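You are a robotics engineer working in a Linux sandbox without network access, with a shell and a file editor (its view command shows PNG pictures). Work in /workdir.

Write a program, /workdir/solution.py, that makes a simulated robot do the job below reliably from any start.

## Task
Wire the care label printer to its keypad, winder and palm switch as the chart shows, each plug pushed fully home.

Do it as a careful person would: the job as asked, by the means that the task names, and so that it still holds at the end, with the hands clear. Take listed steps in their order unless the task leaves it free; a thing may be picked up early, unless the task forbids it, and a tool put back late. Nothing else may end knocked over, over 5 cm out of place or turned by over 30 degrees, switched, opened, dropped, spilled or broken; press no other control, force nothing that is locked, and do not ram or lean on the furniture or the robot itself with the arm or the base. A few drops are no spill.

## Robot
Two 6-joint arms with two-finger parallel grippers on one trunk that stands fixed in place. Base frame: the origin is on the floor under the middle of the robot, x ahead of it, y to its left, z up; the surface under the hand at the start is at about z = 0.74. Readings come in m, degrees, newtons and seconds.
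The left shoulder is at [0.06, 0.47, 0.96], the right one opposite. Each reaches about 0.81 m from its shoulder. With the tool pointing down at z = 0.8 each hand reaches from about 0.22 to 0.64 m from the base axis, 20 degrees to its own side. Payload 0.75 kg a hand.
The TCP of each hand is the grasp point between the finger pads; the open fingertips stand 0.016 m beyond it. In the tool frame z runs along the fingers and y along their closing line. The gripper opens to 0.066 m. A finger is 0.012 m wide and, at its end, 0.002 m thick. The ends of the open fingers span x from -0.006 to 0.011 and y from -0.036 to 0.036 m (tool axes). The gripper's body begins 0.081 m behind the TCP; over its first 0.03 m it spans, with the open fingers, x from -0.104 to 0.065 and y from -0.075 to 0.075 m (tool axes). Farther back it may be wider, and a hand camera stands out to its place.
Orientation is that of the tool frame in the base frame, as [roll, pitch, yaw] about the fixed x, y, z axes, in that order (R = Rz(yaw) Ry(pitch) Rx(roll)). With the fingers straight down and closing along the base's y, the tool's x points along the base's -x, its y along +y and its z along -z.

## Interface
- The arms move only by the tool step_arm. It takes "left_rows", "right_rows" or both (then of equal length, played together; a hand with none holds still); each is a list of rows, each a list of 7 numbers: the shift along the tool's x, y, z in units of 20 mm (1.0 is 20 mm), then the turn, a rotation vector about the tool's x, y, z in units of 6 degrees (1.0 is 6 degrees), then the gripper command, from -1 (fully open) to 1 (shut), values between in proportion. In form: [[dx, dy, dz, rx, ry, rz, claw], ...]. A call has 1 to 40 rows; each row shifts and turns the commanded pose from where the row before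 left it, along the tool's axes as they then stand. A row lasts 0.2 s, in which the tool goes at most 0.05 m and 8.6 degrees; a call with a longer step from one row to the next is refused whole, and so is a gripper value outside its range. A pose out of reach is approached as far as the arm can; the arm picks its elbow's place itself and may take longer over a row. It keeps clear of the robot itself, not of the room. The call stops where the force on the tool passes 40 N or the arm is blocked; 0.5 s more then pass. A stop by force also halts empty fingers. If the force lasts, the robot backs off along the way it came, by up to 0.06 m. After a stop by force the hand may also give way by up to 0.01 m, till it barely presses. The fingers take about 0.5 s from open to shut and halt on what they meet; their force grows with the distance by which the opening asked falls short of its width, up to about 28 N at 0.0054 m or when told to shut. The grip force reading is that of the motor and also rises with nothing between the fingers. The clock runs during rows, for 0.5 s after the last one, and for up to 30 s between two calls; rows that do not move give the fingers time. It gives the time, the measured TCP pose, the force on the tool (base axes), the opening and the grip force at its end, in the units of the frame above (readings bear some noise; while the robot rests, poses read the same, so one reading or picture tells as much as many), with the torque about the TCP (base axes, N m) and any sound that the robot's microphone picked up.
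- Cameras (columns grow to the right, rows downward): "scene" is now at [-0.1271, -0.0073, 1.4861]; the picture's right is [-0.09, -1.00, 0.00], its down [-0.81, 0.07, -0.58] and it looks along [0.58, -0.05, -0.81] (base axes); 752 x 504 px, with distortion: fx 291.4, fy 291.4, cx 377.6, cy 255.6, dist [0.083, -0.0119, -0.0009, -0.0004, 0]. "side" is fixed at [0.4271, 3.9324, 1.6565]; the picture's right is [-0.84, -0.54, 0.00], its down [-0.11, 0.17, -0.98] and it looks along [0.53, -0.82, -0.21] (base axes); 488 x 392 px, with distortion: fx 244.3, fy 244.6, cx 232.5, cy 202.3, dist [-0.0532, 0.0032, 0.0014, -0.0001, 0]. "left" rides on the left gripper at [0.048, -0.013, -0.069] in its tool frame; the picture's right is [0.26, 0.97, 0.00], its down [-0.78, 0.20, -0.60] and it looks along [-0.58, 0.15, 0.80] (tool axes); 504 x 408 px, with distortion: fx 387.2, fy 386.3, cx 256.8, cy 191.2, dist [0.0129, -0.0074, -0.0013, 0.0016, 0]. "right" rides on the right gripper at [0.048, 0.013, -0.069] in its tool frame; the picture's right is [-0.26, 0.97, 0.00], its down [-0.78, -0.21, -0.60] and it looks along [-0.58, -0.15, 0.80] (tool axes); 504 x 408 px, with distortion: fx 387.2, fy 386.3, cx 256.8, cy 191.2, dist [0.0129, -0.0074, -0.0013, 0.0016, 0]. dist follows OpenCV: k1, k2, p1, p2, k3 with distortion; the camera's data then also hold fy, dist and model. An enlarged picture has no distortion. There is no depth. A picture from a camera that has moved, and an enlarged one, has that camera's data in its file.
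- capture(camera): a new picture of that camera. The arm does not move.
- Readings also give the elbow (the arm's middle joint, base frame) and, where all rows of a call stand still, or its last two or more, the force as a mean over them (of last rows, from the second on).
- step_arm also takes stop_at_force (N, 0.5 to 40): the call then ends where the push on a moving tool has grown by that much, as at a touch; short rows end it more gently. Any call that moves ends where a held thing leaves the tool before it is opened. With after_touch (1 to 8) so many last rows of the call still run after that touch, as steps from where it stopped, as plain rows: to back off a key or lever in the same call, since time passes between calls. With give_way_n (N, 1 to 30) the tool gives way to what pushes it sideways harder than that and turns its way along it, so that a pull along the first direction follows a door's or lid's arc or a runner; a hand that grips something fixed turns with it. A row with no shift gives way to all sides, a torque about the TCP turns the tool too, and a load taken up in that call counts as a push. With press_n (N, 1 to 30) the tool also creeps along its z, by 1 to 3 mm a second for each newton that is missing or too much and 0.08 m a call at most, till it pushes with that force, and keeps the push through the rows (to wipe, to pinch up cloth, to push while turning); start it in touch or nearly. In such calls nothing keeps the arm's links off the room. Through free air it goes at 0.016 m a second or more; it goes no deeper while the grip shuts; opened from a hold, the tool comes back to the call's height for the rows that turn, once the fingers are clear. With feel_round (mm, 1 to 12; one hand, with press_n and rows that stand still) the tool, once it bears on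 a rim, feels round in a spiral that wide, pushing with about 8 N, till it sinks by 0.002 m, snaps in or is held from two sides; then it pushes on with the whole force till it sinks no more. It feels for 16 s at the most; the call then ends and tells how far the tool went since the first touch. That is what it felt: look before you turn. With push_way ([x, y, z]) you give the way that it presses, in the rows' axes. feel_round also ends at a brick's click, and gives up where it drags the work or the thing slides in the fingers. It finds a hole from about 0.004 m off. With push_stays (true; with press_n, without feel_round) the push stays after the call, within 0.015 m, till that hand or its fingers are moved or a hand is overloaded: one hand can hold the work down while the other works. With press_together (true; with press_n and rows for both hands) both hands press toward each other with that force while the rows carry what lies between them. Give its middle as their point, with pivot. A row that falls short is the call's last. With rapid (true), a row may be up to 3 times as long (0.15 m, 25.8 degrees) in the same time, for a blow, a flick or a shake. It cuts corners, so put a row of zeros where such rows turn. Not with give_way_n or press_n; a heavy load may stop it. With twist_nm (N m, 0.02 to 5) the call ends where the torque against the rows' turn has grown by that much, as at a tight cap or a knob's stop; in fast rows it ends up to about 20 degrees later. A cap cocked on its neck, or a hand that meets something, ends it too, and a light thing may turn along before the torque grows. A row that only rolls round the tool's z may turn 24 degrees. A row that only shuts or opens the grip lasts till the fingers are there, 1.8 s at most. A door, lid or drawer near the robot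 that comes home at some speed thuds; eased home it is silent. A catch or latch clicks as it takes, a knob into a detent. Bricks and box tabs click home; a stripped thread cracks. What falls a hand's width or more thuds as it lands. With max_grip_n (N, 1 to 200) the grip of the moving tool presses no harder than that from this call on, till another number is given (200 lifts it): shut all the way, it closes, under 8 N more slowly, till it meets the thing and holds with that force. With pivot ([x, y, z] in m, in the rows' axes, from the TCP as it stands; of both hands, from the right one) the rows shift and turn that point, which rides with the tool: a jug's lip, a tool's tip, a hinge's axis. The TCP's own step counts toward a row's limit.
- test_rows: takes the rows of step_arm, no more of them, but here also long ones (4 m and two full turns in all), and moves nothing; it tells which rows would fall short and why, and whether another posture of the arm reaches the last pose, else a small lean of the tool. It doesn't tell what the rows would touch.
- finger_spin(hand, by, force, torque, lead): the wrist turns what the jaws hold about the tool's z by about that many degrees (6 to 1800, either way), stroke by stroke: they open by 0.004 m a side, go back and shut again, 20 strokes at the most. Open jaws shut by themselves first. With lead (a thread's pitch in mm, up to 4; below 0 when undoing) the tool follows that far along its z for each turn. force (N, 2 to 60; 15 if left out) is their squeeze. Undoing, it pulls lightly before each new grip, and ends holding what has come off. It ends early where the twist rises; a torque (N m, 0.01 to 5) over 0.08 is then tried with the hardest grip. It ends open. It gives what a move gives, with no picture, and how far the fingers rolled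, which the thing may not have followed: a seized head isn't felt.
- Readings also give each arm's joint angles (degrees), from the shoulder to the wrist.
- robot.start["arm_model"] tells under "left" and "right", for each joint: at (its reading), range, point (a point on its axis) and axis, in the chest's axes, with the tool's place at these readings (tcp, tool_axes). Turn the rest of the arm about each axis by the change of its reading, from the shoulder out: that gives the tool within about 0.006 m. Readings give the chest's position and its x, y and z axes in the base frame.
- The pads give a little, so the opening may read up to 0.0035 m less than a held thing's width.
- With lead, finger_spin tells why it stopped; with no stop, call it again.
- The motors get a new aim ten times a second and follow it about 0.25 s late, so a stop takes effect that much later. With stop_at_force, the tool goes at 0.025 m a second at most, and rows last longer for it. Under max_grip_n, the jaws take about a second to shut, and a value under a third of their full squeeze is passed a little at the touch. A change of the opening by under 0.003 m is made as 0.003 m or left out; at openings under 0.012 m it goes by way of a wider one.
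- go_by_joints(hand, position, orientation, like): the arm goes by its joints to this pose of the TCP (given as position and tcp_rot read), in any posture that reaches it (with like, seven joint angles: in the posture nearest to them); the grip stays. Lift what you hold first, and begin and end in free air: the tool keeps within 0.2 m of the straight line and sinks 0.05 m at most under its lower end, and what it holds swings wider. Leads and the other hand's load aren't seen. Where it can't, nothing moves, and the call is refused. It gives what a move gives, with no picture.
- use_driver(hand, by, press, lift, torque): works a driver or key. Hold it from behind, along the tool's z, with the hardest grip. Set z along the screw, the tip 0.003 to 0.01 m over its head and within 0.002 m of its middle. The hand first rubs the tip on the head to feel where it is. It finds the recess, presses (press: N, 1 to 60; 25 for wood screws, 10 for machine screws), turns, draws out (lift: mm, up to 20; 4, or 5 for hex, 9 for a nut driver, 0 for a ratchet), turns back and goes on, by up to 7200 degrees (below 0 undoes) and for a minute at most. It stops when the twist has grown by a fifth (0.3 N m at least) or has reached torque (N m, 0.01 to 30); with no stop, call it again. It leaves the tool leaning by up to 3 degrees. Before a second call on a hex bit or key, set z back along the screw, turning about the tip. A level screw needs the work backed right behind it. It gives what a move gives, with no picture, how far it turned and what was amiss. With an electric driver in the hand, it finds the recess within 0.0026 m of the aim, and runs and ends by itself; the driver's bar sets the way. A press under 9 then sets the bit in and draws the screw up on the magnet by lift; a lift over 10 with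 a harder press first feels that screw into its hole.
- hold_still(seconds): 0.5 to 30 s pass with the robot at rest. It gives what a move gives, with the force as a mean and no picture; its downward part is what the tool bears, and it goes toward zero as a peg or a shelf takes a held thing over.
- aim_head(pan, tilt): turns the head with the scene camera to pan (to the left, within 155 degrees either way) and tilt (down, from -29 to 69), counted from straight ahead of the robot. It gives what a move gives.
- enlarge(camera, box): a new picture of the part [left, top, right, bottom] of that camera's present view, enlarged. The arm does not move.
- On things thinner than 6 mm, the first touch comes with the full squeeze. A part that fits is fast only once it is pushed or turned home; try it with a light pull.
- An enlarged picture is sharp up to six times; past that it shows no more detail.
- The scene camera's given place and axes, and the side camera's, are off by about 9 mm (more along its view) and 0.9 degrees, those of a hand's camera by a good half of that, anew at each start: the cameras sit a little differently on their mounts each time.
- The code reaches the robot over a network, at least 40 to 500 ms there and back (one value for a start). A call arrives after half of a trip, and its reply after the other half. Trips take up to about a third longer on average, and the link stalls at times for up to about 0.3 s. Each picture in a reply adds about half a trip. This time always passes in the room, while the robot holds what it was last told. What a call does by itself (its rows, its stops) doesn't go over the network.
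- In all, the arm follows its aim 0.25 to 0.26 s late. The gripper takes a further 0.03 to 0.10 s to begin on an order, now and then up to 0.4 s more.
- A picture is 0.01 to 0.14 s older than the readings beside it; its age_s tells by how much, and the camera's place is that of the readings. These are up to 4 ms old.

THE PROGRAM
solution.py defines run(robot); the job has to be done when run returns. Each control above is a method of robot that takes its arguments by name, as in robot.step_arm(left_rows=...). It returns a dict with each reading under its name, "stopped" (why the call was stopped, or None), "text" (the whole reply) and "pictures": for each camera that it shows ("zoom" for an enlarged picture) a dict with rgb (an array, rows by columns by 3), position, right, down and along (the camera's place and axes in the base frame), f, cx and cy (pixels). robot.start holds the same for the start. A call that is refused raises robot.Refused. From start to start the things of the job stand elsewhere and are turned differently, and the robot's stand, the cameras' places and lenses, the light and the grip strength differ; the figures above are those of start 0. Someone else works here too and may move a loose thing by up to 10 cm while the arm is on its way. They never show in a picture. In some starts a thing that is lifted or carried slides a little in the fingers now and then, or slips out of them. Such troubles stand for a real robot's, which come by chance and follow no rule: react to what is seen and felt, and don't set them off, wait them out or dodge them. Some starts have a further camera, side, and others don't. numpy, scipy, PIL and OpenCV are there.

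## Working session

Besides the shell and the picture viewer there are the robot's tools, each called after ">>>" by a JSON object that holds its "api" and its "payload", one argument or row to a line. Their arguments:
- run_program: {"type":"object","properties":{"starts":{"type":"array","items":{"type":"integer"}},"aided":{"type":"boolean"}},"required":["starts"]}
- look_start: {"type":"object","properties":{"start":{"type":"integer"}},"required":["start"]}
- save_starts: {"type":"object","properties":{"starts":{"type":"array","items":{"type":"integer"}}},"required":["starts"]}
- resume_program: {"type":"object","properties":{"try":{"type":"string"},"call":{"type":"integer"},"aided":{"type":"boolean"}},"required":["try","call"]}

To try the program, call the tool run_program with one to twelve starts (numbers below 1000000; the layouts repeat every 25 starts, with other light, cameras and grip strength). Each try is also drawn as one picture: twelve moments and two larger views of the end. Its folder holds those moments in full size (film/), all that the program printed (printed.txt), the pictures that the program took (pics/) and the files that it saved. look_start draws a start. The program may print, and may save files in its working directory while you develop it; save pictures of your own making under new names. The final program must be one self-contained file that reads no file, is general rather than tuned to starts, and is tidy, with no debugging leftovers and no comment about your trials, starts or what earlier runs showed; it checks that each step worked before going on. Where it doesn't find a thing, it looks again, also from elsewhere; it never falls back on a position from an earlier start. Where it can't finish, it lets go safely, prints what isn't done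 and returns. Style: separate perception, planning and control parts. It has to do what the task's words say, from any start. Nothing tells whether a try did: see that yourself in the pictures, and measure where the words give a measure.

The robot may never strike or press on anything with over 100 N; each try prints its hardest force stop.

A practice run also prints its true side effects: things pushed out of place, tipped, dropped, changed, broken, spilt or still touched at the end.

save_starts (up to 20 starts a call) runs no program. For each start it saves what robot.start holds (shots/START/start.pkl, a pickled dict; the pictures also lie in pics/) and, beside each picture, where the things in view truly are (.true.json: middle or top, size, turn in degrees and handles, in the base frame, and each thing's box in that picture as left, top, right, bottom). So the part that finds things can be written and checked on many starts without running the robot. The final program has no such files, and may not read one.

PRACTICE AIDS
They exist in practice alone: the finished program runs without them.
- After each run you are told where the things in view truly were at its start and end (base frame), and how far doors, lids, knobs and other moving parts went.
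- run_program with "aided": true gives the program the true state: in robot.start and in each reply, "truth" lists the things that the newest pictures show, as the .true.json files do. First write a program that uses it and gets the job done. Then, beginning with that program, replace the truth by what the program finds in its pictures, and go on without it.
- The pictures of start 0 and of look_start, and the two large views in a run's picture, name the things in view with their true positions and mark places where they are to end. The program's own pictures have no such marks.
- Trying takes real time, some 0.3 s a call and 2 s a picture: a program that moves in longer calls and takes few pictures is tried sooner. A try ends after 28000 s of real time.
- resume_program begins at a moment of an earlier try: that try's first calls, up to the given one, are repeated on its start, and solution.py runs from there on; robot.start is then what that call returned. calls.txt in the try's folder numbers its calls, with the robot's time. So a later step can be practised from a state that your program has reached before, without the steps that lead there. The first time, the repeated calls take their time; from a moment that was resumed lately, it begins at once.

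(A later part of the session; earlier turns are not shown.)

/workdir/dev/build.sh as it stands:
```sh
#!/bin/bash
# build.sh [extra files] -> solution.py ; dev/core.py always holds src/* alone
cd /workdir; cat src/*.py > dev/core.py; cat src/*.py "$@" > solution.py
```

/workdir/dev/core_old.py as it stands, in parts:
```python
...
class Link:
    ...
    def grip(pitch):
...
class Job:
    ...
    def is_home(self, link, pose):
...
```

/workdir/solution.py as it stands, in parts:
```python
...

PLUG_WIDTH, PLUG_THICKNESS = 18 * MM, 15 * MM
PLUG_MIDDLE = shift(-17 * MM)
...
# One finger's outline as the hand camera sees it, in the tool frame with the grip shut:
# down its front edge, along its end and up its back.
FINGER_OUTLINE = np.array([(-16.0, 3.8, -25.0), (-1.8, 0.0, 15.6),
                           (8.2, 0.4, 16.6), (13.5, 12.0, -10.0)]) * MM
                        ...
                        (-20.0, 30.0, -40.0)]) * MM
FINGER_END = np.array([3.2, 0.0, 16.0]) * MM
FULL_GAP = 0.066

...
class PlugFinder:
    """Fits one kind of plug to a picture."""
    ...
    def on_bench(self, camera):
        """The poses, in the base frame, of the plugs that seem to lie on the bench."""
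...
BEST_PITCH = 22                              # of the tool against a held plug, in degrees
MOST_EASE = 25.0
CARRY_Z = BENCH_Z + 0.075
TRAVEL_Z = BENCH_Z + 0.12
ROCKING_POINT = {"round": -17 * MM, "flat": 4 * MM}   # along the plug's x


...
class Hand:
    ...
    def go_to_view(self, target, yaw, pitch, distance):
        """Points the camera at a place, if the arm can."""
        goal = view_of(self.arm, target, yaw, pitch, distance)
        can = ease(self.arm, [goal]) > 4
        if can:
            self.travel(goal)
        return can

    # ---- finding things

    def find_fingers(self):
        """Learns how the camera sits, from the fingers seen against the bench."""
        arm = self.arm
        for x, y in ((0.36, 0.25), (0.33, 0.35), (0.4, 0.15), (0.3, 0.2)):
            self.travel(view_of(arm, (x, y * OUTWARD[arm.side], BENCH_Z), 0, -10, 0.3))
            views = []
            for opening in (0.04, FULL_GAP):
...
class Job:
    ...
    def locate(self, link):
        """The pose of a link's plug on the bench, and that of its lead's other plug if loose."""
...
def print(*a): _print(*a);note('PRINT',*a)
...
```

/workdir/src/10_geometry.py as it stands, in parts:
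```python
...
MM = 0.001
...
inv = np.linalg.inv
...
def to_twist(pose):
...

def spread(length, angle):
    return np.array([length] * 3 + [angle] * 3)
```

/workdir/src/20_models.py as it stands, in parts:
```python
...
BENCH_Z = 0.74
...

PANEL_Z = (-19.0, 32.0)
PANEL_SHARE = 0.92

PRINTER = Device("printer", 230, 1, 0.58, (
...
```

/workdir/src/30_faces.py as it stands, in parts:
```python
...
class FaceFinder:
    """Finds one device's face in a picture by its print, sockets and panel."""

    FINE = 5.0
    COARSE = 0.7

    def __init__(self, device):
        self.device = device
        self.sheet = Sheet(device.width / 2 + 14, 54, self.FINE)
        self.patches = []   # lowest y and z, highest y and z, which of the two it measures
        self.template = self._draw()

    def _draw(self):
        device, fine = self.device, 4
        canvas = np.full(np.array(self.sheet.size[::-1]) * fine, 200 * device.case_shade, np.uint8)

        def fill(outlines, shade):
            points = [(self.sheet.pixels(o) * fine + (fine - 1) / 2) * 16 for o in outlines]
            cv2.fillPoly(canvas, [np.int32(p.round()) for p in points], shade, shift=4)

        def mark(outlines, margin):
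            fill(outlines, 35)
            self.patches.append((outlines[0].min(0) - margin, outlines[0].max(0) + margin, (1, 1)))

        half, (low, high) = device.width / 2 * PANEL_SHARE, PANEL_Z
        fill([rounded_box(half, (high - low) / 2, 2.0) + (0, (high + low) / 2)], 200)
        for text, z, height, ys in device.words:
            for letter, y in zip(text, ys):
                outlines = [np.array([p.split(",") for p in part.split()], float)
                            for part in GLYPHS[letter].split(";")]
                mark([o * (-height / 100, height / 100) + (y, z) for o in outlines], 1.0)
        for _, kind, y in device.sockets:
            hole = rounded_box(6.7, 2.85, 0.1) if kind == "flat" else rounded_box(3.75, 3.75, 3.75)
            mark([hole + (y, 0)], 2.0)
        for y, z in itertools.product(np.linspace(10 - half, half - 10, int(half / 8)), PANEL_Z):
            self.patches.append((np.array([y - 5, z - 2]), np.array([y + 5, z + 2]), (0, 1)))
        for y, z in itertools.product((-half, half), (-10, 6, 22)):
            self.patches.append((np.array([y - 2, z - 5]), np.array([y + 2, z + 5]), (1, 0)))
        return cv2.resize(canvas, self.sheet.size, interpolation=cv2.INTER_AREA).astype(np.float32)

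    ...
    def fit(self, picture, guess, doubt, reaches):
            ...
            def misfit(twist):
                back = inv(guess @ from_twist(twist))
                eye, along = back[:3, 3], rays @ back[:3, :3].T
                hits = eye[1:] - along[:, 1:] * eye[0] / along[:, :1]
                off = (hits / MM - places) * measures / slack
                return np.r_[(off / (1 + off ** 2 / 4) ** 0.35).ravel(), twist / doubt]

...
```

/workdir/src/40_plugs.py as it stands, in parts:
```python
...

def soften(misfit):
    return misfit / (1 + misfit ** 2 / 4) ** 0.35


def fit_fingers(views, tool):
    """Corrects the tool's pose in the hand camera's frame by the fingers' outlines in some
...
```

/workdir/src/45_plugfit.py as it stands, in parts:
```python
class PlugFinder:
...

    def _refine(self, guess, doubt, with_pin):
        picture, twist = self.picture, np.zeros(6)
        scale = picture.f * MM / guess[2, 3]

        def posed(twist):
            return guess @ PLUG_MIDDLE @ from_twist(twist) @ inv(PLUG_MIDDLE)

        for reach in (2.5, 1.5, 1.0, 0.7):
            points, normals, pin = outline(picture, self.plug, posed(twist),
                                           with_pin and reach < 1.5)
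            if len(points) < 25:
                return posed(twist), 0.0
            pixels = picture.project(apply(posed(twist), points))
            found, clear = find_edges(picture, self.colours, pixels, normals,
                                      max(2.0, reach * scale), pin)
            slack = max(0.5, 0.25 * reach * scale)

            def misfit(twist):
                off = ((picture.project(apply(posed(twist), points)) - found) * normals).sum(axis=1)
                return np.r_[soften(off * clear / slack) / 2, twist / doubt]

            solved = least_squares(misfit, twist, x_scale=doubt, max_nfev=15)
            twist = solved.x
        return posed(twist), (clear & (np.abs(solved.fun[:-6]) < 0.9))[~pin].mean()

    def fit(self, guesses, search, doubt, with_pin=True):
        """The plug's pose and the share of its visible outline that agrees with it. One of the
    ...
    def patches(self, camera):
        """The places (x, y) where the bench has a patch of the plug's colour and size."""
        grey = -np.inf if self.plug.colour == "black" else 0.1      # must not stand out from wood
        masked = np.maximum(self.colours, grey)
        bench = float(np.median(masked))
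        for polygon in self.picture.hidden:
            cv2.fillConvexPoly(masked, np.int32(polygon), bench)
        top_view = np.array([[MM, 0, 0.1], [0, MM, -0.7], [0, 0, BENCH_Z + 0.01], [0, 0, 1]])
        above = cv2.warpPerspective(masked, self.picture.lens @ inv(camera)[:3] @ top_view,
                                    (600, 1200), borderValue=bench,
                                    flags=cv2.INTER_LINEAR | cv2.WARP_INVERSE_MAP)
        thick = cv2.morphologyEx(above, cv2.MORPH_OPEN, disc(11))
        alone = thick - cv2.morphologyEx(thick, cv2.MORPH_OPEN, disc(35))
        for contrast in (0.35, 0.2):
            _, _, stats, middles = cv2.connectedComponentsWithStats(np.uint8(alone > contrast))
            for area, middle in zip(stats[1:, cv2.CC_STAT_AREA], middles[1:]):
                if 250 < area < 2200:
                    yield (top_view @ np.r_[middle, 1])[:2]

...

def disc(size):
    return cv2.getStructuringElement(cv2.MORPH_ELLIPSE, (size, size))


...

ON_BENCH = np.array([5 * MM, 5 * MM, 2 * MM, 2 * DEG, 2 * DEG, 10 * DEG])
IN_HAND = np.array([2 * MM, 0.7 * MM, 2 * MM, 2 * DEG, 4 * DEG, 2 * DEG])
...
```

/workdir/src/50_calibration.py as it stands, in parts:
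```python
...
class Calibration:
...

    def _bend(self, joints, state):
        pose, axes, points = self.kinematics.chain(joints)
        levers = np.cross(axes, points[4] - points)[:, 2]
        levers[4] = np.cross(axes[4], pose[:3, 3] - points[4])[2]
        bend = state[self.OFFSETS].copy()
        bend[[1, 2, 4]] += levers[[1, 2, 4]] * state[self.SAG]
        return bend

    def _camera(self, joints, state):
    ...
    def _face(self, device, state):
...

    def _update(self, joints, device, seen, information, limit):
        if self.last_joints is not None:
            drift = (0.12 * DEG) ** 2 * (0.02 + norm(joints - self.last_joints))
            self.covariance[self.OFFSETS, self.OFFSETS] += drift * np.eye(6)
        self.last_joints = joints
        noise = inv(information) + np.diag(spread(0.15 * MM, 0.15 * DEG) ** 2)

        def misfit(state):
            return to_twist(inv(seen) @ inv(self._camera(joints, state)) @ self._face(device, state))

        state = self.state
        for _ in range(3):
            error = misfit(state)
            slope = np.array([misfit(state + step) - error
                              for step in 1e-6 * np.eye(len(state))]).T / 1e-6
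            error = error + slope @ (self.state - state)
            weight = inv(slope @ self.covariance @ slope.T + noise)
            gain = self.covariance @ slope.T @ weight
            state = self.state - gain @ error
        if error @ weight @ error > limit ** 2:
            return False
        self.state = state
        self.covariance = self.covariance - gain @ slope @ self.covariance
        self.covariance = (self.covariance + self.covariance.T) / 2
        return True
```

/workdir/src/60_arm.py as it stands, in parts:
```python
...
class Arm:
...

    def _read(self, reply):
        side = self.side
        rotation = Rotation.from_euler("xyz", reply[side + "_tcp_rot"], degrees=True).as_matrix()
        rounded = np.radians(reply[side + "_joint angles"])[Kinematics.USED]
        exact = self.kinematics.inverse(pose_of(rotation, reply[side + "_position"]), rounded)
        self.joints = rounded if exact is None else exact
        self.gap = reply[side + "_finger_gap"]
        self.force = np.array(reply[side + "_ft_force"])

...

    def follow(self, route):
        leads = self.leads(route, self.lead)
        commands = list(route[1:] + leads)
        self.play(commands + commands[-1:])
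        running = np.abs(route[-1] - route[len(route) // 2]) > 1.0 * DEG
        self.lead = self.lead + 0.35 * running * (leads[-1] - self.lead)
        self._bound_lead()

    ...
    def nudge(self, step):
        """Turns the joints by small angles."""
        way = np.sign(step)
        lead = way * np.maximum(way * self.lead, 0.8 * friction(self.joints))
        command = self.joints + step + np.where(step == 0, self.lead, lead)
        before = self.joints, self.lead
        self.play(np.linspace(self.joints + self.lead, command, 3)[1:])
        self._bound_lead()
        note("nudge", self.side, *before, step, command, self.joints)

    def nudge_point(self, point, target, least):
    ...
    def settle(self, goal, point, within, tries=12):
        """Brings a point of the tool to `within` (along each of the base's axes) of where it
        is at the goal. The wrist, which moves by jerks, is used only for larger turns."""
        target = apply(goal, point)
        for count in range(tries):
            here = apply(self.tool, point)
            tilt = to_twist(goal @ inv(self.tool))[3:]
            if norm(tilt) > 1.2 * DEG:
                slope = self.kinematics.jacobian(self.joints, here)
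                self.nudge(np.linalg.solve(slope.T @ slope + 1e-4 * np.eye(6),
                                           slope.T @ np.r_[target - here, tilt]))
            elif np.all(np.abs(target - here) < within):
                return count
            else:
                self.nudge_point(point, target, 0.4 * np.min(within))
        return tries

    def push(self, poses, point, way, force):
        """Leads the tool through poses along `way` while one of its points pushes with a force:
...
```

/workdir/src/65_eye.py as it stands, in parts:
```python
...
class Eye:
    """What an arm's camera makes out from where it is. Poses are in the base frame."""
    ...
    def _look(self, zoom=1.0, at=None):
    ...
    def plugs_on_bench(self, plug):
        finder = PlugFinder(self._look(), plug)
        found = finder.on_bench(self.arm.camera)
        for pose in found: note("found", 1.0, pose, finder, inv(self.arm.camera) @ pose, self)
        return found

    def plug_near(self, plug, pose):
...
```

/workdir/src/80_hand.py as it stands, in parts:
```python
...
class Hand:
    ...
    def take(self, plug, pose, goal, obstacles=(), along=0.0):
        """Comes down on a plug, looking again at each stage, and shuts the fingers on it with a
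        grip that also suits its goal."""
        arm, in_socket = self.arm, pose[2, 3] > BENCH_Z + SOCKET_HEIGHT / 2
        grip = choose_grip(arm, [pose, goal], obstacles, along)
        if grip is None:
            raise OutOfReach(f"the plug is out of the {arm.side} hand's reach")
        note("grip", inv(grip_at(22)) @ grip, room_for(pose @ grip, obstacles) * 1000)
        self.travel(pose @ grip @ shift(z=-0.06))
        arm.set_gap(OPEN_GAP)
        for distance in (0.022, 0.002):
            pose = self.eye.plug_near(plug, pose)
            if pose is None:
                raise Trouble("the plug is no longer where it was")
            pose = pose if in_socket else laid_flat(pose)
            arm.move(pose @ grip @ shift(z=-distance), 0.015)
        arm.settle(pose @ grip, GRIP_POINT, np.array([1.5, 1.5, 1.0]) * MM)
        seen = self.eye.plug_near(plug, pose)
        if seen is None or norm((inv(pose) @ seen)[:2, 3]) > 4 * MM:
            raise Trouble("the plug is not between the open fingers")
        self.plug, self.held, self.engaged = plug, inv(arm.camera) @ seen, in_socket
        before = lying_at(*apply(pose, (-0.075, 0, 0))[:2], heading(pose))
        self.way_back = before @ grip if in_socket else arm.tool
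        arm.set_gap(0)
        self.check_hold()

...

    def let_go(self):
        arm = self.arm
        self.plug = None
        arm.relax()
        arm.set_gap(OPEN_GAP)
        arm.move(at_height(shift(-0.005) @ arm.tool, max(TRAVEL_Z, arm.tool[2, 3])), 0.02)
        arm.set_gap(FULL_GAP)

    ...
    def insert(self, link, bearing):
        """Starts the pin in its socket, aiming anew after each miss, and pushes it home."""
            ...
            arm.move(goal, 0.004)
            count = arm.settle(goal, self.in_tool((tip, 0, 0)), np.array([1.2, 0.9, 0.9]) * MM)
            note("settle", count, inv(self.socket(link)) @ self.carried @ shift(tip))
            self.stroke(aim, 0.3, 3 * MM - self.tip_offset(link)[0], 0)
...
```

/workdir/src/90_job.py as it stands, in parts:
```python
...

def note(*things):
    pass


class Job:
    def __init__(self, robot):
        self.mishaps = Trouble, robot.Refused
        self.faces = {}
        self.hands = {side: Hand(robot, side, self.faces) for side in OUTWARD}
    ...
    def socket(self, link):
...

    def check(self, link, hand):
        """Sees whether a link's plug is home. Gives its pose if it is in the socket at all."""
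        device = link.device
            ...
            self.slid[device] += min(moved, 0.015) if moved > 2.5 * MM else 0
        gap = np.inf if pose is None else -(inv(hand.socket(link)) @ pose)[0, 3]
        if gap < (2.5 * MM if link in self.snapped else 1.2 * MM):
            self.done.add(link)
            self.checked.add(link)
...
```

```bash
cd /workdir; git status >/dev/null 2>&1; mv src/65_eye.py src/55_eye.py; mv src/70_planning.py src/58_planning.py; python3 - <<'E'
def sub(p,a,b):
    s=open(p).read();assert s.count(a)==1,(p,a,s.count(a));open(p,'w').write(s.replace(a,b))
sub('src/90_job.py','''    def check(self, link, hand):
''','''    def is_home(self, link, gap):
        """Whether a plug that seems to stand out by a gap is home. One that was not heard to
        snap has to look so more plainly, and is first given another push."""
        if link in self.snapped:
            return gap < 2.5 * MM
        return gap < 1.2 * MM and self.visits[link] > 2

    def check(self, link, hand):
''')
sub('src/90_job.py','''        gap = np.inf if pose is None else -(inv(hand.socket(link)) @ pose)[0, 3]
        if gap < (2.5 * MM if link in self.snapped else 1.2 * MM):
''','''        if pose is not None and self.is_home(link, -(inv(hand.socket(link)) @ pose)[0, 3]):
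''')
sub('src/90_job.py','''        self.mishaps = Trouble, robot.Refused
''','''        self.mishaps = Trouble, robot.Refused, ValueError, cv2.error    # a fit may break down
''')
sub('src/60_arm.py','''        before = self.joints, self.lead
''','')
sub('src/60_arm.py','''        note("nudge", self.side, *before, step, command, self.joints)
''','')
sub('src/60_arm.py','for count in range(tries):','for _ in range(tries):')
sub('src/60_arm.py','''                return count
''','''                return
''')
sub('src/60_arm.py','''        return tries
''','')
sub('src/80_hand.py','count = arm.settle(','arm.settle(')
sub('src/80_hand.py','note("settle", count,','note("settle", 0,')
sub('src/55_eye.py','''        found = finder.on_bench(self.arm.camera)
        for pose in found: note("found", 1.0, pose, finder, inv(self.arm.camera) @ pose, self)
        return found
''','''        return finder.on_bench(self.arm.camera)
''')
sub('src/55_eye.py','''        finder = PlugFinder(self._look(), plug)
        return finder.on_bench(self.arm.camera)
''','''        return PlugFinder(self._look(), plug).on_bench(self.arm.camera)
''')
s=open('src/10_geometry.py').read()
open('src/10_geometry.py','w').write('''"""Wires the care label printer to its keypad, winder and palm switch.

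Perception finds the devices by the print on their faces and the plugs by their outlines, in the
pictures of the hand cameras, and learns from them where each hand truly is. Planning chooses the
order, the hand and the grip. Control lines each plug up with its socket and pushes it, rocking,
till it snaps home. The job looks at every socket afterwards and does again what has not held.
"""
'''+s)
E
cat >> dev/debug.py <<'E'
def _plugs_on_bench(self,plug):
    finder=PlugFinder(self._look(),plug);found=finder.on_bench(self.arm.camera)
    for pose in found: note("found",1.0,pose,finder,inv(self.arm.camera)@pose,self)
    return found
Eye.plugs_on_bench=_plugs_on_bench
E
cat > dev/final.sh <<'E'
#!/bin/bash
# the tidy build: no note() calls
cd /workdir; dev/build.sh; python3 - <<'P'
import re
s=open('solution.py').read().replace('def note(*things):\n    pass\n\n\n','')
s=''.join(l for l in s.splitlines(True) if not l.lstrip().startswith('note('))
assert 'note' not in s
open('solution.py','w').write(s)
P
awk 'length>100{print FILENAME":"FNR": "length}' solution.py; python3 -m pyflakes solution.py 2>&1 | head; wc -l solution.py
E
chmod +x dev/final.sh; dev/final.sh; grep -n -A1 '^# =====' solution.py | grep -v '=====' | grep '# '
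```

```text
solution.py:803: 101
python3.13: No module named pyflakes
1755 solution.py
23-# Geometry. A pose is a 4 x 4 matrix; a twist is a shift and a rotation vector.
80-# What the things look like
206-# Perception: the devices' front faces
420-# Perception: fingers and plugs, by their outlines
680-# Estimation: where the hand and the devices truly are
823-# Perception through one hand's camera
916-# Planning: what goes where, and the hand's poses for it
1102-# Control: one arm with its gripper and camera
1304-# Control: what a hand does with devices and plugs
1570-# The job
```

```bash
cd /workdir; python3 - <<'E'
import ast,re,collections
s=open('solution.py').read();t=ast.parse(s)
uses=collections.Counter()
for n in ast.walk(t):
    if isinstance(n,ast.Name) and isinstance(n.ctx,ast.Load): uses[n.id]+=1
    if isinstance(n,ast.Attribute) and isinstance(n.ctx,ast.Load): uses[n.attr]+=1
for n in ast.walk(t):
    if isinstance(n,(ast.FunctionDef,ast.ClassDef)) and not uses[n.name] and not n.name.startswith('__'): print('def',n.name)
    if isinstance(n,ast.Name) and isinstance(n.ctx,ast.Store) and not uses[n.id] and n.id!='_': print('var',n.id,n.lineno)
    if isinstance(n,ast.Attribute) and isinstance(n.ctx,ast.Store) and not uses[n.attr]: print('attr',n.attr,n.lineno)
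    if isinstance(n,ast.FunctionDef):
        loads={m.id for m in ast.walk(n) if isinstance(m,ast.Name) and isinstance(m.ctx,ast.Load)}
        for a in n.args.args:
            if a.arg not in loads and a.arg!='self': print('arg',n.name,a.arg)
        for m in ast.walk(n):
            if isinstance(m,ast.Name) and isinstance(m.ctx,ast.Store) and m.id not in loads and m.id!='_': print('local',n.name,m.id)
E
sed -n 800,805p solution.py; grep -n -i "start\b\|starts\|trial\|try\b\|earlier\|debug" solution.py | head -20
```

```text
var FINGER_END 201
var PLUG_WIDTH 177
        noise = inv(information) + np.diag(spread(0.15 * MM, 0.15 * DEG) ** 2)

        def misfit(state):
            return to_twist(inv(seen) @ inv(self._camera(joints, state)) @ self._face(device, state))

        state = self.state
23:# Geometry. A pose is a 4 x 4 matrix; a twist is a shift and a rotation vector.
1128:    """The shares of a way at each step of a move that starts and ends slowly."""
1139:        start = robot.start
1140:        chest = pose_of(np.eye(3), np.round(start["chest position"], 3))
1141:        self.kinematics = Kinematics(start["arm_model"][side], chest)
1142:        self._read(start)
1143:        view = start["pictures"][side]
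1190:            if line.startswith("heard"):
1236:        start = self.tool
1237:        way = to_twist(inv(start) @ goal)
1239:        self.follow(self.route([start @ from_twist(way * s) for s in gentle_shares(int(count))]))
1243:        try:
1481:        try:
1547:        """Starts the pin in its socket, aiming anew after each miss, and pushes it home."""
1592:        try:
1617:        """Up to `count` loose plugs of a kind, from left to right. The search starts at the
1659:        try:
1706:        try:
```

```bash
cd /workdir; python3 - <<'E'
def sub(p,a,b):
    s=open(p).read();assert s.count(a)==1,(p,a,s.count(a));open(p,'w').write(s.replace(a,b))
sub('src/20_models.py','FINGER_END = np.array([3.2, 0.0, 16.0]) * MM\n','')
sub('src/20_models.py','PLUG_WIDTH, PLUG_THICKNESS = 18 * MM, 15 * MM','PLUG_THICKNESS = 15 * MM')
sub('src/20_models.py','# down its front edge, along its end and up its back.\n','# down its front edge, along its end and up its back; and the corners of its root.\n')
sub('src/20_models.py','''PANEL_Z = (-19.0, 32.0)
PANEL_SHARE = 0.92
''','''PANEL_Z = (-19.0, 32.0)     # the white panel's lower and upper edge
PANEL_SHARE = 0.92          # and its share of the face's width
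''')
sub('src/50_calibration.py','''            return to_twist(inv(seen) @ inv(self._camera(joints, state)) @ self._face(device, state))
''','''            return to_twist(inv(self._camera(joints, state) @ seen) @ self._face(device, state))
''')
sub('src/50_calibration.py','# Estimation: where the hand and the devices truly are','# Perception: where the hand and the devices truly are')
sub('src/50_calibration.py','''    def _bend(self, joints, state):
''','''    def _bend(self, joints, state):
        """By how much the true joint angles differ from their readings."""
''')
sub('src/50_calibration.py','''    def _update(self, joints, device, seen, information, limit):
''','''    def _update(self, joints, device, seen, information, limit):
        """One step of the filter, unless the sight is over `limit` deviations off."""
''')
sub('src/55_eye.py',"# Perception through one hand's camera","# Perception: one hand's camera")
s=open('src/45_plugfit.py').read()
a=s.index('def disc(size)');tail=s[a:];s=s[:a]
b=tail.index('ON_BENCH = ');helpers,consts=tail[:b],tail[b:]
open('src/45_plugfit.py','w').write(helpers+"# How far off a guess of a plug's pose may be, as the spread of a twist.\n"+consts+s)
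sub('src/45_plugfit.py','''    def _refine(self, guess, doubt, with_pin):
''','''    def _refine(self, guess, doubt, with_pin):
        """Draws a guess's outline onto the edges near it. Gives the pose and the share of the
        outline that agrees."""
''')
sub('src/45_plugfit.py','''        grey = -np.inf if self.plug.colour == "black" else 0.1      # must not stand out from wood
        masked = np.maximum(self.colours, grey)
''','''        faintest = -np.inf if self.plug.colour == "black" else 0.1    # grey is bluer than wood
        masked = np.maximum(self.colours, faintest)
''')
sub('src/40_plugs.py','''def soften(misfit):
    return misfit / (1 + misfit ** 2 / 4) ** 0.35


''','')
sub('src/10_geometry.py','''def spread(length, angle):
    return np.array([length] * 3 + [angle] * 3)
''','''def spread(length, angle):
    return np.array([length] * 3 + [angle] * 3)


def soften(misfit):
    """Makes large misfits count for less in a fit."""
    return misfit / (1 + misfit ** 2 / 4) ** 0.35
''')
sub('src/30_faces.py','(off / (1 + off ** 2 / 4) ** 0.35).ravel()','soften(off).ravel()')
sub('src/30_faces.py','''    FINE = 5.0
    COARSE = 0.7
''','''    FINE, COARSE = 5.0, 0.7     # pixels a millimetre, for fitting and for searching
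''')
sub('src/30_faces.py','''    def _draw(self):
''','''    def _draw(self):
        """An image of the face; each mark and piece of the panel's edge becomes a patch."""
''')
sub('src/60_arm.py','''    def follow(self, route):
''','''    def follow(self, route):
        """Leads the joints along a route through free air."""
''')
sub('src/60_arm.py','''    def _read(self, reply):
''','''    def _read(self, reply):
        """Takes the joints from the tool's pose, which is read more finely than they are."""
''')
sub('src/58_planning.py','''CARRY_Z = BENCH_Z + 0.075
TRAVEL_Z = BENCH_Z + 0.12
ROCKING_POINT = {"round": -17 * MM, "flat": 4 * MM}   # along the plug's x
''','''CARRY_Z = BENCH_Z + 0.075                    # of a plug on its way
TRAVEL_Z = BENCH_Z + 0.12                    # of an empty hand
ROCKING_POINT = {"round": -17 * MM, "flat": 4 * MM}   # along the plug's x
''')
sub('src/58_planning.py','MOST_EASE = 25.0\n','MOST_EASE = 25.0                             # degrees; more is no better\n')
sub('src/90_job.py','''class Job:
''','''class Job:
    """Visits the chart's sockets till each has been seen with its plug home."""

''')
sub('src/80_hand.py','''    def let_go(self):
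''','''    def let_go(self):
        """Opens the fingers and lifts them clear."""
''')
E
dev/final.sh; sed -n '1,30p;555,600p' solution.py
```

```text
solution.py:803: 101
python3.13: No module named pyflakes
1755 solution.py
"""Wires the care label printer to its keypad, winder and palm switch.

Perception finds the devices by the print on their faces and the plugs by their outlines, in the
pictures of the hand cameras, and learns from them where each hand truly is. Planning chooses the
order, the hand and the grip. Control lines each plug up with its socket and pushes it, rocking,
till it snaps home. The job looks at every socket afterwards and does again what has not held.
"""
import itertools
from collections import Counter
from dataclasses import dataclass

import cv2
import numpy as np
from scipy.ndimage import map_coordinates
from scipy.optimize import least_squares
from scipy.spatial.transform import Rotation

MM = 0.001
DEG = np.pi / 180


# ======================================================================================
# Geometry. A pose is a 4 x 4 matrix; a twist is a shift and a rotation vector.
# ======================================================================================

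inv = np.linalg.inv
norm = np.linalg.norm


def pose_of(rotation, position):
        if len(points) < 20:
            return []
        pixels = picture.project(apply(guess, points + shifts[:, None]))
        width = 1.0 + picture.f * MM / guess[2, 3]
        scores = step_score(picture, self.colours, pixels, normals, width) - norm(shifts, axis=1)
        best = []
        for _ in range(3):
            at = shifts[scores.argmax()]
            best.append((scores.max(), guess @ shift(*at)))
            scores[norm((shifts - at) * (0.5, 1, 1), axis=1) < 1.9 * MM] = 0
        return best

    def _refine(self, guess, doubt, with_pin):
        picture, twist = self.picture, np.zeros(6)
        scale = picture.f * MM / guess[2, 3]

        def posed(twist):
            return guess @ PLUG_MIDDLE @ from_twist(twist) @ inv(PLUG_MIDDLE)

        for reach in (2.5, 1.5, 1.0, 0.7):
            points, normals, pin = outline(picture, self.plug, posed(twist),
                                           with_pin and reach < 1.5)
            if len(points) < 25:
                return posed(twist), 0.0
            pixels = picture.project(apply(posed(twist), points))
            found, clear = find_edges(picture, self.colours, pixels, normals,
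                                      max(2.0, reach * scale), pin)
            slack = max(0.5, 0.25 * reach * scale)

            def misfit(twist):
                off = ((picture.project(apply(posed(twist), points)) - found) * normals).sum(axis=1)
                return np.r_[soften(off * clear / slack) / 2, twist / doubt]

            solved = least_squares(misfit, twist, x_scale=doubt, max_nfev=15)
            twist = solved.x
        return posed(twist), (clear & (np.abs(solved.fun[:-6]) < 0.9))[~pin].mean()

    def fit(self, guesses, search, doubt, with_pin=True):
        """The plug's pose and the share of its visible outline that agrees with it. One of the
        guesses is right to within `search` (mm along its axes) and a twist's spread `doubt`."""
        shifts = np.array(list(itertools.product(*(range(-s, s + 1) for s in search)))) * MM
        slid = sorted((one for guess in guesses for one in self._slide(guess, shifts)),
                      key=lambda one: -one[0])
        best = guesses[0], 0.0
        for score, pose in slid[:9]:
            if score > 0.25 and best[1] < 0.95:Traceback (most recent call last):
  File "<stdin>", line 3, in <module>
  File "<stdin>", line 2, in sub
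AssertionError: ('src/20_models.py', 'FINGER_END = np.array([3.2, 0.0, 16.0]) * MM\n', 0)
```

```bash
cd /workdir; sed -n '1385,1765p' solution.py
```

```text
        for aside, pitch in ((0, 12), (0, 24), (15, 18), (30, 24), (-15, 18), (15, 36)):
            socket = self.socket(link)
            yaw = heading(socket) - aside * OUTWARD[self.arm.side] * DEG
            if not self.go_to_view(apply(socket, (-0.01, 0, 0)), yaw, pitch, 0.15):
                continue
            marks = self.eye.sight(link.device)
            if marks is None:
                self.find_device(link.device)
                continue
            pose = self.eye.plug_in_socket(link.plug, self.socket(link))
            if pose is not None or norm(marks - hole, axis=1).min() < 1:
                return pose
        raise Trouble("the socket is not to be made out")

    # ---- holding a plug

    @property
    def carried(self):
        return self.arm.camera @ self.held

    def holding_at(self, pose):
        """The tool's pose at which the held plug has this one."""
        return pose @ inv(self.held) @ self.calibration.fingers

    def in_tool(self, point):
        """A point of the held plug, in the tool's frame."""
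        return apply(inv(self.calibration.fingers) @ self.held, point)

    def tip_offset(self, link):
        """Where the held plug's tip is in the socket's frame."""
        return apply(inv(self.socket(link)) @ self.carried, (self.plug.pin_length, 0, 0))

    def check_hold(self):
        """Measures anew how the plug lies in the fingers."""
        if not 0.012 < self.arm.gap < 0.0205:
            raise Trouble("the plug is not rightly between the fingers")
        seen = self.eye.plug_in_hand(self.plug, self.carried)
        if seen is None or not grip_is_sound(inv(seen) @ self.arm.tool):
            raise Trouble("the plug has shifted in the fingers")
        self.held = inv(self.arm.camera) @ seen

    def reaches(self, *plug_poses):
        return choose_grip(self.arm, plug_poses) is not None

    def take(self, plug, pose, goal, obstacles=(), along=0.0):
        """Comes down on a plug, looking again at each stage, and shuts the fingers on it with a
        grip that also suits its goal."""
        arm, in_socket = self.arm, pose[2, 3] > BENCH_Z + SOCKET_HEIGHT / 2
        grip = choose_grip(arm, [pose, goal], obstacles, along)
        if grip is None:
            raise OutOfReach(f"the plug is out of the {arm.side} hand's reach")
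        self.travel(pose @ grip @ shift(z=-0.06))
        arm.set_gap(OPEN_GAP)
        for distance in (0.022, 0.002):
            pose = self.eye.plug_near(plug, pose)
            if pose is None:
                raise Trouble("the plug is no longer where it was")
            pose = pose if in_socket else laid_flat(pose)
            arm.move(pose @ grip @ shift(z=-distance), 0.015)
        arm.settle(pose @ grip, GRIP_POINT, np.array([1.5, 1.5, 1.0]) * MM)
        seen = self.eye.plug_near(plug, pose)
        if seen is None or norm((inv(pose) @ seen)[:2, 3]) > 4 * MM:
            raise Trouble("the plug is not between the open fingers")
        self.plug, self.held, self.engaged = plug, inv(arm.camera) @ seen, in_socket
        before = lying_at(*apply(pose, (-0.075, 0, 0))[:2], heading(pose))
        self.way_back = before @ grip if in_socket else arm.tool
        arm.set_gap(0)
        self.check_hold()

    def draw_back(self, distance):
        """Takes the held plug toward the robot, just over the bench."""
        self.way_back = shift(-distance) @ self.way_back
        self.arm.move(shift(z=6 * MM) @ self.arm.tool, 0.01)
        self.arm.move(shift(z=6 * MM) @ self.way_back, 0.01)

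    def carry(self, goal):
        """Lifts the held plug and takes it to over the tool's goal, clear of the devices."""
        arm = self.arm
        lifted = at_height(self.carried, CARRY_Z)
        over = at_height(goal @ inv(self.holding_at(np.eye(4))), CARRY_Z)
        arm.move(self.holding_at(lifted), 0.02)
        for pose in clear_of(self.eye.faces, lifted, over, self.plug.pin_length):
            if norm(to_twist(inv(self.carried) @ pose)[:3]) > 8 * MM:
                arm.move(self.holding_at(pose), 0.02)

    def let_go(self):
        arm = self.arm
        self.plug = None
        arm.relax()
        arm.set_gap(OPEN_GAP)
        arm.move(at_height(shift(-0.005) @ arm.tool, max(TRAVEL_Z, arm.tool[2, 3])), 0.02)
        arm.set_gap(FULL_GAP)

    def put_down(self):
        """Frees the hand. A plug that no socket holds is first laid on the bench."""
        arm = self.arm
        try:
            if self.plug and arm.gap > 0.004 and not self.engaged:
                arm.relax()
                if abs(self.carried[2, 3] - BENCH_Z - SOCKET_HEIGHT) < 0.012:
                    arm.move(self.holding_at(self.carried @ shift(-0.02)), 0.01)
                if norm(arm.tool[:2, 3] - self.way_back[:2, 3]) > 0.01:
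                    self.carry(self.way_back)
                arm.move(shift(z=2 * MM) @ self.way_back, 0.015)
        finally:
            self.let_go()

    # ---- plugging in

    def before_socket(self, link, distance, aside):
        """The tool's pose with the pin's tip a distance before its socket and to its left."""
        return self.holding_at(self.socket(link) @ shift(-self.plug.pin_length - distance, aside))

    def line_up(self, link, distance, aside=0.0):
        """Holds the pin's tip before its socket, and looks at both."""
        self.arm.move(self.before_socket(link, distance, aside), 0.01)
        seen = self.eye.glimpse(link.device)
        self.check_hold()
        return seen

    def bring(self, link):
        """Takes the held plug to its device, a little aside so that the camera, which sits off
        the hand's middle, sees the socket between the fingers."""
        aside = 0.4 * inv(self.calibration.fingers)[1, 3]
        self.carry(self.before_socket(link, 0.022, aside))
        self.check_hold()
        if not any(self.line_up(link, 0.022, share * aside) for share in (1, 2.2, 0)):
            raise Trouble(f"the {link.device.name} is no longer where it was")

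    def stroke(self, socket, force, stride, rocking, bearing=0.0):
        """Pushes the held plug on along a socket's axis."""
        kind, depth = self.plug.kind, (inv(socket) @ self.carried)[0, 3]
        poses = [self.holding_at(socket @ pose)
                 for pose in rocking_stroke(self.plug, depth, stride, rocking)]
        push = socket[:3, :3] @ (force, 0, -bearing * force)
        self.arm.push(poses, self.in_tool((min(ROCKING_POINT[kind], 0), 0, 0)), socket[:3, 0], push)

    def push_home(self, link, bearing):
        """Pushes, harder whenever the plug stalls, till it snaps home; the share `bearing` of
        the push is added downward. Gives False if the pin has missed its socket."""
        arm, socket = self.arm, self.socket(link)
        force, stride = 2.0, 2 * MM
        arm.heard.discard("snap")
        while force < MOST_PUSH:
            before = self.tip_offset(link)[0]
            self.stroke(socket, force, stride, 1 * DEG, bearing if force > 4 else 0)
            depth, *aside = self.tip_offset(link)
            self.engaged = force > 4 and depth > 0.25 * MM * force
            if "snap" in arm.heard:
                self.engaged = True
                self.stroke(socket, 0.8 * force, 0.5 * MM, 0.5 * DEG)
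                return True
            if depth < 0.25 * MM * force or depth < 3 * MM and norm(aside) > 3 * MM:
                return False
            if depth > self.plug.pin_length + 6 * MM or norm(aside) > 6 * MM:
                raise Trouble(f"the plug slips or the {link.device.name} gives way")
            if depth - before < 1 * MM:
                force += 3 if force < 7 else 1.5
            stride = np.clip(depth - before + 0.5 * MM, 0.5 * MM, 4 * MM if force < 7 else 2 * MM)
        raise Trouble("the plug does not go home")

    def insert(self, link, bearing):
        """Starts the pin in its socket, aiming anew after each miss, and pushes it home."""
        arm, tip = self.arm, self.plug.pin_length
        spots = iter(np.array([(1.2, 0), (-1.2, 0), (0, 1.5), (0, -1.5), (2.4, 0), (-2.4, 0)]) * MM)
        spot, allowance = np.zeros(2), np.zeros(2)
        for _ in range(7):
            self.line_up(link, 11 * MM)
            aim = self.socket(link) @ shift(0, *spot + allowance)
            goal = self.holding_at(aim @ shift(-tip - 2.5 * MM))
            arm.move(goal, 0.004)
            arm.settle(goal, self.in_tool((tip, 0, 0)), np.array([1.2, 0.9, 0.9]) * MM)
            self.stroke(aim, 0.3, 3 * MM - self.tip_offset(link)[0], 0)
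            drift = self.tip_offset(link)[1:] - spot
            if self.push_home(link, bearing):
                return
            arm.relax()
            if norm(drift) > 1.3 * MM:
                allowance = np.clip(allowance - 0.6 * drift, -2 * MM, 2 * MM)
            else:
                spot = next(spots, spot)
        raise Trouble("the pin does not find its socket")


# ======================================================================================
# The job
# ======================================================================================

VISITS = 10                     # to each socket, at the most
MOST_SLIDE = 0.032              # how far the pushes may move a device in all
BEARING_DOWN = {KEYPAD: 0.25}   # this share of the push, downward, keeps a light device in place


class Job:
    def __init__(self, robot):
        self.mishaps = Trouble, robot.Refused, ValueError, cv2.error    # a fit may break down
        self.faces = {}
        self.hands = {side: Hand(robot, side, self.faces) for side in OUTWARD}
        self.order = list(itertools.chain(*CHART))
        self.visits = Counter()
        self.slid = Counter()   # how far each device has given way
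        self.pushed_at = {}     # where a device stood when it was last pushed on
        self.snapped = set()    # the links whose plug was heard to snap home
        self.done = set()       # the links whose plug was home when it was last seen
        self.checked = set()    # those of them that were seen after the last plug was handled

    def attempt(self, subject, step, *arguments):
        try:
            step(*arguments)
        except self.mishaps as trouble:
            print(f"{subject}: {trouble}")

    def socket(self, link):
        return link.socket(self.faces[link.device])

    def filled_sockets(self):
        return [self.socket(link) for link in self.done | self.snapped]

    def use(self, side):
        """A hand, once the other one is out of its way."""
        self.hands[OTHER[side]].park()
        return self.hands[side]

    def side_for(self, link):
        """The link's own side, unless only the other hand reaches its socket."""
        able = [side for side in (link.side, OTHER[link.side]) if link.device in self.faces
                and self.hands[side].reaches(self.socket(link))]
        return able[0] if able else link.side

    # ---- loose plugs

    def survey(self, plug, count, near):
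        """Up to `count` loose plugs of a kind, from left to right. The search starts at the
        y `near` and widens from there."""
        found = []
        for x, y, pitch in survey_views(near):
            hand = self.use("left" if y > 0 else "right")
            hand.go_to_view((x, y, BENCH_Z), 0, pitch, 0.3)
            for pose in hand.eye.plugs_on_bench(plug):
                if (lies_loose(pose, hand.arm.camera, self.faces, self.filled_sockets())
                        and all(norm(pose[:2, 3] - other[:2, 3]) > 0.02 for other in found)
                        and any(either.reaches(pose) for either in self.hands.values())):
                    found.append(laid_flat(pose))
            if len(found) >= count:
                break
        return sorted(found, key=lambda pose: -pose[1, 3])

    def plan_order(self, lead):
        """Settles which of a lead's two plugs goes in first."""
        sockets = [self.socket(link) for link in lead]
        plugs = self.survey(lead[0].plug, 2, sockets[0][1, 3])
        if len(plugs) == 2:
            first = self.order.index(lead[0])
            self.order[first:first + 2] = in_order(lead, sockets, plugs)

    def locate(self, link):
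        """The pose of a link's plug on the bench, and that of its lead's other plug if loose."""
        lead = next(lead for lead in CHART if link in lead)
        loose = set(lead) - self.done - self.snapped
        plugs = self.survey(link.plug, len(loose), self.socket(link)[1, 3])
        if not plugs:
            raise Trouble("no loose plug is to be seen within reach")
        return plugs.pop(0 if link is lead[0] else -1), plugs

    def take_loose(self, side, plug, pose, goal, along=0.0):
        """Takes a plug on the bench and, if it lies under another one, draws it out."""
        hand, sockets = self.use(side), self.filled_sockets()
        hand.take(plug, pose, goal, obstacles_at(self.faces, sockets), along)
        if under := overhang(plug, pose, sockets):
            hand.draw_back(under)

    def pass_over(self, plug, pose, side, others):
        """The other hand lays a plug where the hand on this side reaches it."""
        helper, place = self.hands[OTHER[side]], passing_place(side, others)
        try:
            self.take_loose(OTHER[side], plug, pose, place)
            helper.way_back = helper.holding_at(place)
        finally:
            helper.put_down()

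    def fetch(self, link, side):
        """Finds a link's plug on the bench and takes it, by another part if that went wrong."""
        socket, (pose, others) = self.socket(link), self.locate(link)
        if not self.hands[side].reaches(pose, socket):
            self.pass_over(link.plug, pose, side, others)
            pose, _ = self.locate(link)
        along = (0, 0, -5 * MM, 5 * MM)[(self.visits[link] - 1) % 4]
        self.take_loose(side, link.plug, pose, socket, along)

    # ---- sockets

    def is_home(self, link, gap):
        """Whether a plug that seems to stand out by a gap is home. One that was not heard to
        snap has to look so more plainly, and is first given another push."""
        if link in self.snapped:
            return gap < 2.5 * MM
        return gap < 1.2 * MM and self.visits[link] > 2

    def check(self, link, hand):
        """Sees whether a link's plug is home. Gives its pose if it is in the socket at all."""
        device = link.device
        self.done.discard(link)
        pose = hand.inspect(link)
        if device in self.pushed_at:
            moved = norm((self.pushed_at.pop(device) - self.faces[device])[:2, 3])
            self.slid[device] += min(moved, 0.015) if moved > 2.5 * MM else 0
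        if pose is not None and self.is_home(link, -(inv(hand.socket(link)) @ pose)[0, 3]):
            self.done.add(link)
            self.checked.add(link)
        else:
            self.snapped.discard(link)
        return pose

    def plug_in(self, link, hand, pose):
        """Pushes a link's plug home, from the bench or from its pose part way in the socket."""
        device = link.device
        if self.slid[device] > MOST_SLIDE:
            raise Trouble(f"the {device.name} would be pushed out of its place")
        self.checked.clear()
        self.pushed_at[device] = self.faces[device]
        bearing = min(BEARING_DOWN.get(device, 0) + 30 * self.slid[device], 0.7)
        try:
            if pose is None:
                self.fetch(link, hand.arm.side)
                hand.bring(link)
                hand.insert(link, bearing)
            else:
                hand.take(link.plug, pose, hand.socket(link))
                if not hand.push_home(link, bearing):
                    hand.insert(link, bearing)
            self.snapped.add(link)
        finally:
            hand.calibration.loosen(device)
            hand.put_down()
            if "pop" in hand.arm.heard:
                hand.arm.heard.discard("pop")
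                self.snapped &= {link}

    def visit(self, link):
        """Looks at a link's socket, does what is left to do there and looks again."""
        self.visits[link] += 1
        hand = self.use(self.side_for(link))
        pose = self.check(link, hand)
        if link not in self.done:
            self.plug_in(link, hand, pose)
            self.check(link, hand)

    def next_link(self):
        """The link to visit: one that is not done, taking turns after three visits, or else
        one that has not been seen since the last plug was handled."""
        waiting = [link for link in self.order
                   if link not in self.checked and self.visits[link] < VISITS]
        return min(waiting, default=None,
                   key=lambda link: (link in self.done, self.visits[link] // 3))

    def run(self):
        for side, device in (("left", KEYPAD), ("right", WINDER), ("right", PRINTER)):
            self.attempt(device.name, lambda: self.use(side).find_device(device))
        for lead in CHART:
            if len(lead) == 2 and all(link.device in self.faces for link in lead):
                self.attempt(f"{lead[0].plug.colour} lead", self.plan_order, lead)
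        while link := self.next_link():
            self.attempt(link, self.visit, link)
        for side, hand in self.hands.items():
            self.attempt(f"{side} hand", hand.park)
        for link in self.order:
            print("done:" if link in self.done else "NOT done:", link)


def run(robot):
    Job(robot).run()
```

```bash
cd /workdir; python3 - <<'E'
import glob
def sub(a,b):
    P=[p for p in glob.glob('src/*.py') if a in open(p).read()];assert len(P)==1,(a,P)
    s=open(P[0]).read();assert s.count(a)==1,(a,s.count(a));open(P[0],'w').write(s.replace(a,b))
sub('FINGER_END = np.array([3.2, 0.0, 16.0]) * MM\n','')
sub('PLUG_WIDTH, PLUG_THICKNESS = 18 * MM, 15 * MM','PLUG_THICKNESS = 15 * MM')
sub('# down its front edge, along its end and up its back.\n','# down its front edge, along its end and up its back; and the corners of its root.\n')
sub('''PANEL_Z = (-19.0, 32.0)
PANEL_SHARE = 0.92
''','''PANEL_Z = (-19.0, 32.0)     # the white panel's lower and upper edge
PANEL_SHARE = 0.92          # and its share of the face's width
''')
sub('''            return to_twist(inv(seen) @ inv(self._camera(joints, state)) @ self._face(device, state))
''','''            return to_twist(inv(self._camera(joints, state) @ seen) @ self._face(device, state))
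''')
sub('# Estimation: where the hand and the devices truly are','# Perception: where the hand and the devices truly are')
sub('''    def _bend(self, joints, state):
''','''    def _bend(self, joints, state):
        """By how much the true joint angles differ from their readings."""
''')
sub('''    def _update(self, joints, device, seen, information, limit):
''','''    def _update(self, joints, device, seen, information, limit):
        """One step of the filter, unless the sight is over `limit` deviations off."""
''')
sub("# Perception through one hand's camera","# Perception: one hand's camera")
s=open('src/45_plugfit.py').read()
a=s.index('def disc(size)');tail=s[a:];s=s[:a]
b=tail.index('ON_BENCH = ');helpers,consts=tail[:b],tail[b:]
open('src/45_plugfit.py','w').write(helpers+"# How far off a guess of a plug's pose may be, as the spread of a twist.\n"+consts+s)
sub('''    def _refine(self, guess, doubt, with_pin):
''','''    def _refine(self, guess, doubt, with_pin):
        """Draws a guess's outline onto the edges near it. Gives the pose and the share of the
        outline that agrees."""
''')
sub('''        grey = -np.inf if self.plug.colour == "black" else 0.1      # must not stand out from wood
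        masked = np.maximum(self.colours, grey)
''','''        faintest = -np.inf if self.plug.colour == "black" else 0.1    # grey is bluer than wood
        masked = np.maximum(self.colours, faintest)
''')
sub('''def soften(misfit):
    return misfit / (1 + misfit ** 2 / 4) ** 0.35


''','')
sub('''def spread(length, angle):
    return np.array([length] * 3 + [angle] * 3)
''','''def spread(length, angle):
    return np.array([length] * 3 + [angle] * 3)


def soften(misfit):
    """Makes large misfits count for less in a fit."""
    return misfit / (1 + misfit ** 2 / 4) ** 0.35
''')
sub('(off / (1 + off ** 2 / 4) ** 0.35).ravel()','soften(off).ravel()')
sub('''    FINE = 5.0
    COARSE = 0.7
''','''    FINE, COARSE = 5.0, 0.7     # pixels a millimetre, for fitting and for searching
''')
sub('''    def _draw(self):
''','''    def _draw(self):
        """An image of the face; each mark and piece of the panel's edge becomes a patch."""
''')
sub('''    def follow(self, route):
''','''    def follow(self, route):
        """Leads the joints along a route through free air."""
''')
sub('''    def _read(self, reply):
''','''    def _read(self, reply):
        """Takes the joints from the tool's pose, which is read more finely than they are."""
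''')
sub('''CARRY_Z = BENCH_Z + 0.075
TRAVEL_Z = BENCH_Z + 0.12
''','''CARRY_Z = BENCH_Z + 0.075                    # of a plug on its way
TRAVEL_Z = BENCH_Z + 0.12                    # of an empty hand
''')
sub('MOST_EASE = 25.0\n','MOST_EASE = 25.0                             # degrees; more is no better\n')
sub('''class Job:
''','''class Job:
    """Visits the chart's sockets till each has been seen with its plug home."""

''')
sub('''    def let_go(self):
''','''    def let_go(self):
        """Opens the fingers and lifts them clear."""
''')
sub('''        """Finds a link's plug on the bench and takes it, by another part if that went wrong."""
        socket, (pose, others) = self.socket(link), self.locate(link)
''','''        """Finds a link's plug on the bench and takes it; on later visits by another part."""
        socket = self.socket(link)
        pose, others = self.locate(link)
''')
sub('''        """Starts the pin in its socket, aiming anew after each miss, and pushes it home."""
''','''        """Starts the pin in its socket and pushes it home. After a miss it allows for how the
        pin drifted on its way or, if it went where it was aimed, aims at a spot near by."""
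''')
sub('# ---- finding things','# ---- finding things')
E
dev/final.sh 2>&1 | grep -v pyflakes; python3 -c "import solution; print('ok')"; rm -rf __pycache__; sed -n '530,556p' solution.py
```

```text
1767 solution.py
ok
            edges.append((picture, points[keep], found[keep], normals[keep]))

        def misfit(twist):
            pose = tool @ from_twist(twist)
            off = [((picture.project(apply(pose, points)) - found) * normals).sum(axis=1)
                   for picture, points, found, normals in edges]
            return np.r_[soften(np.concatenate(off) / (reach / 6)), twist / doubt]

        solved = least_squares(misfit, twist, x_scale=doubt, max_nfev=20)
        twist = solved.x
    return tool @ from_twist(twist), (np.abs(solved.fun[:-6]) < 2).sum() / sum(map(len, lines))


def disc(size):
    return cv2.getStructuringElement(cv2.MORPH_ELLIPSE, (size, size))


def lying_at(x, y, yaw):
    """The pose of a plug that lies flat on the bench with its middle at x, y."""
    return level((x, y, BENCH_Z + PLUG_THICKNESS / 2), yaw) @ inv(PLUG_MIDDLE)


def laid_flat(pose):
    """A loose plug's pose made level, and put on the bench unless a cord under it lifts it."""
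    x, y, z = (pose @ PLUG_MIDDLE)[:3, 3]
    lift = max(z - BENCH_Z - PLUG_THICKNESS / 2 - MM, 0)
    return shift(z=lift) @ lying_at(x, y, heading(pose))
```

```bash
cd /workdir; cp solution.py dev/final_1.py
```

```text
(no output)
```

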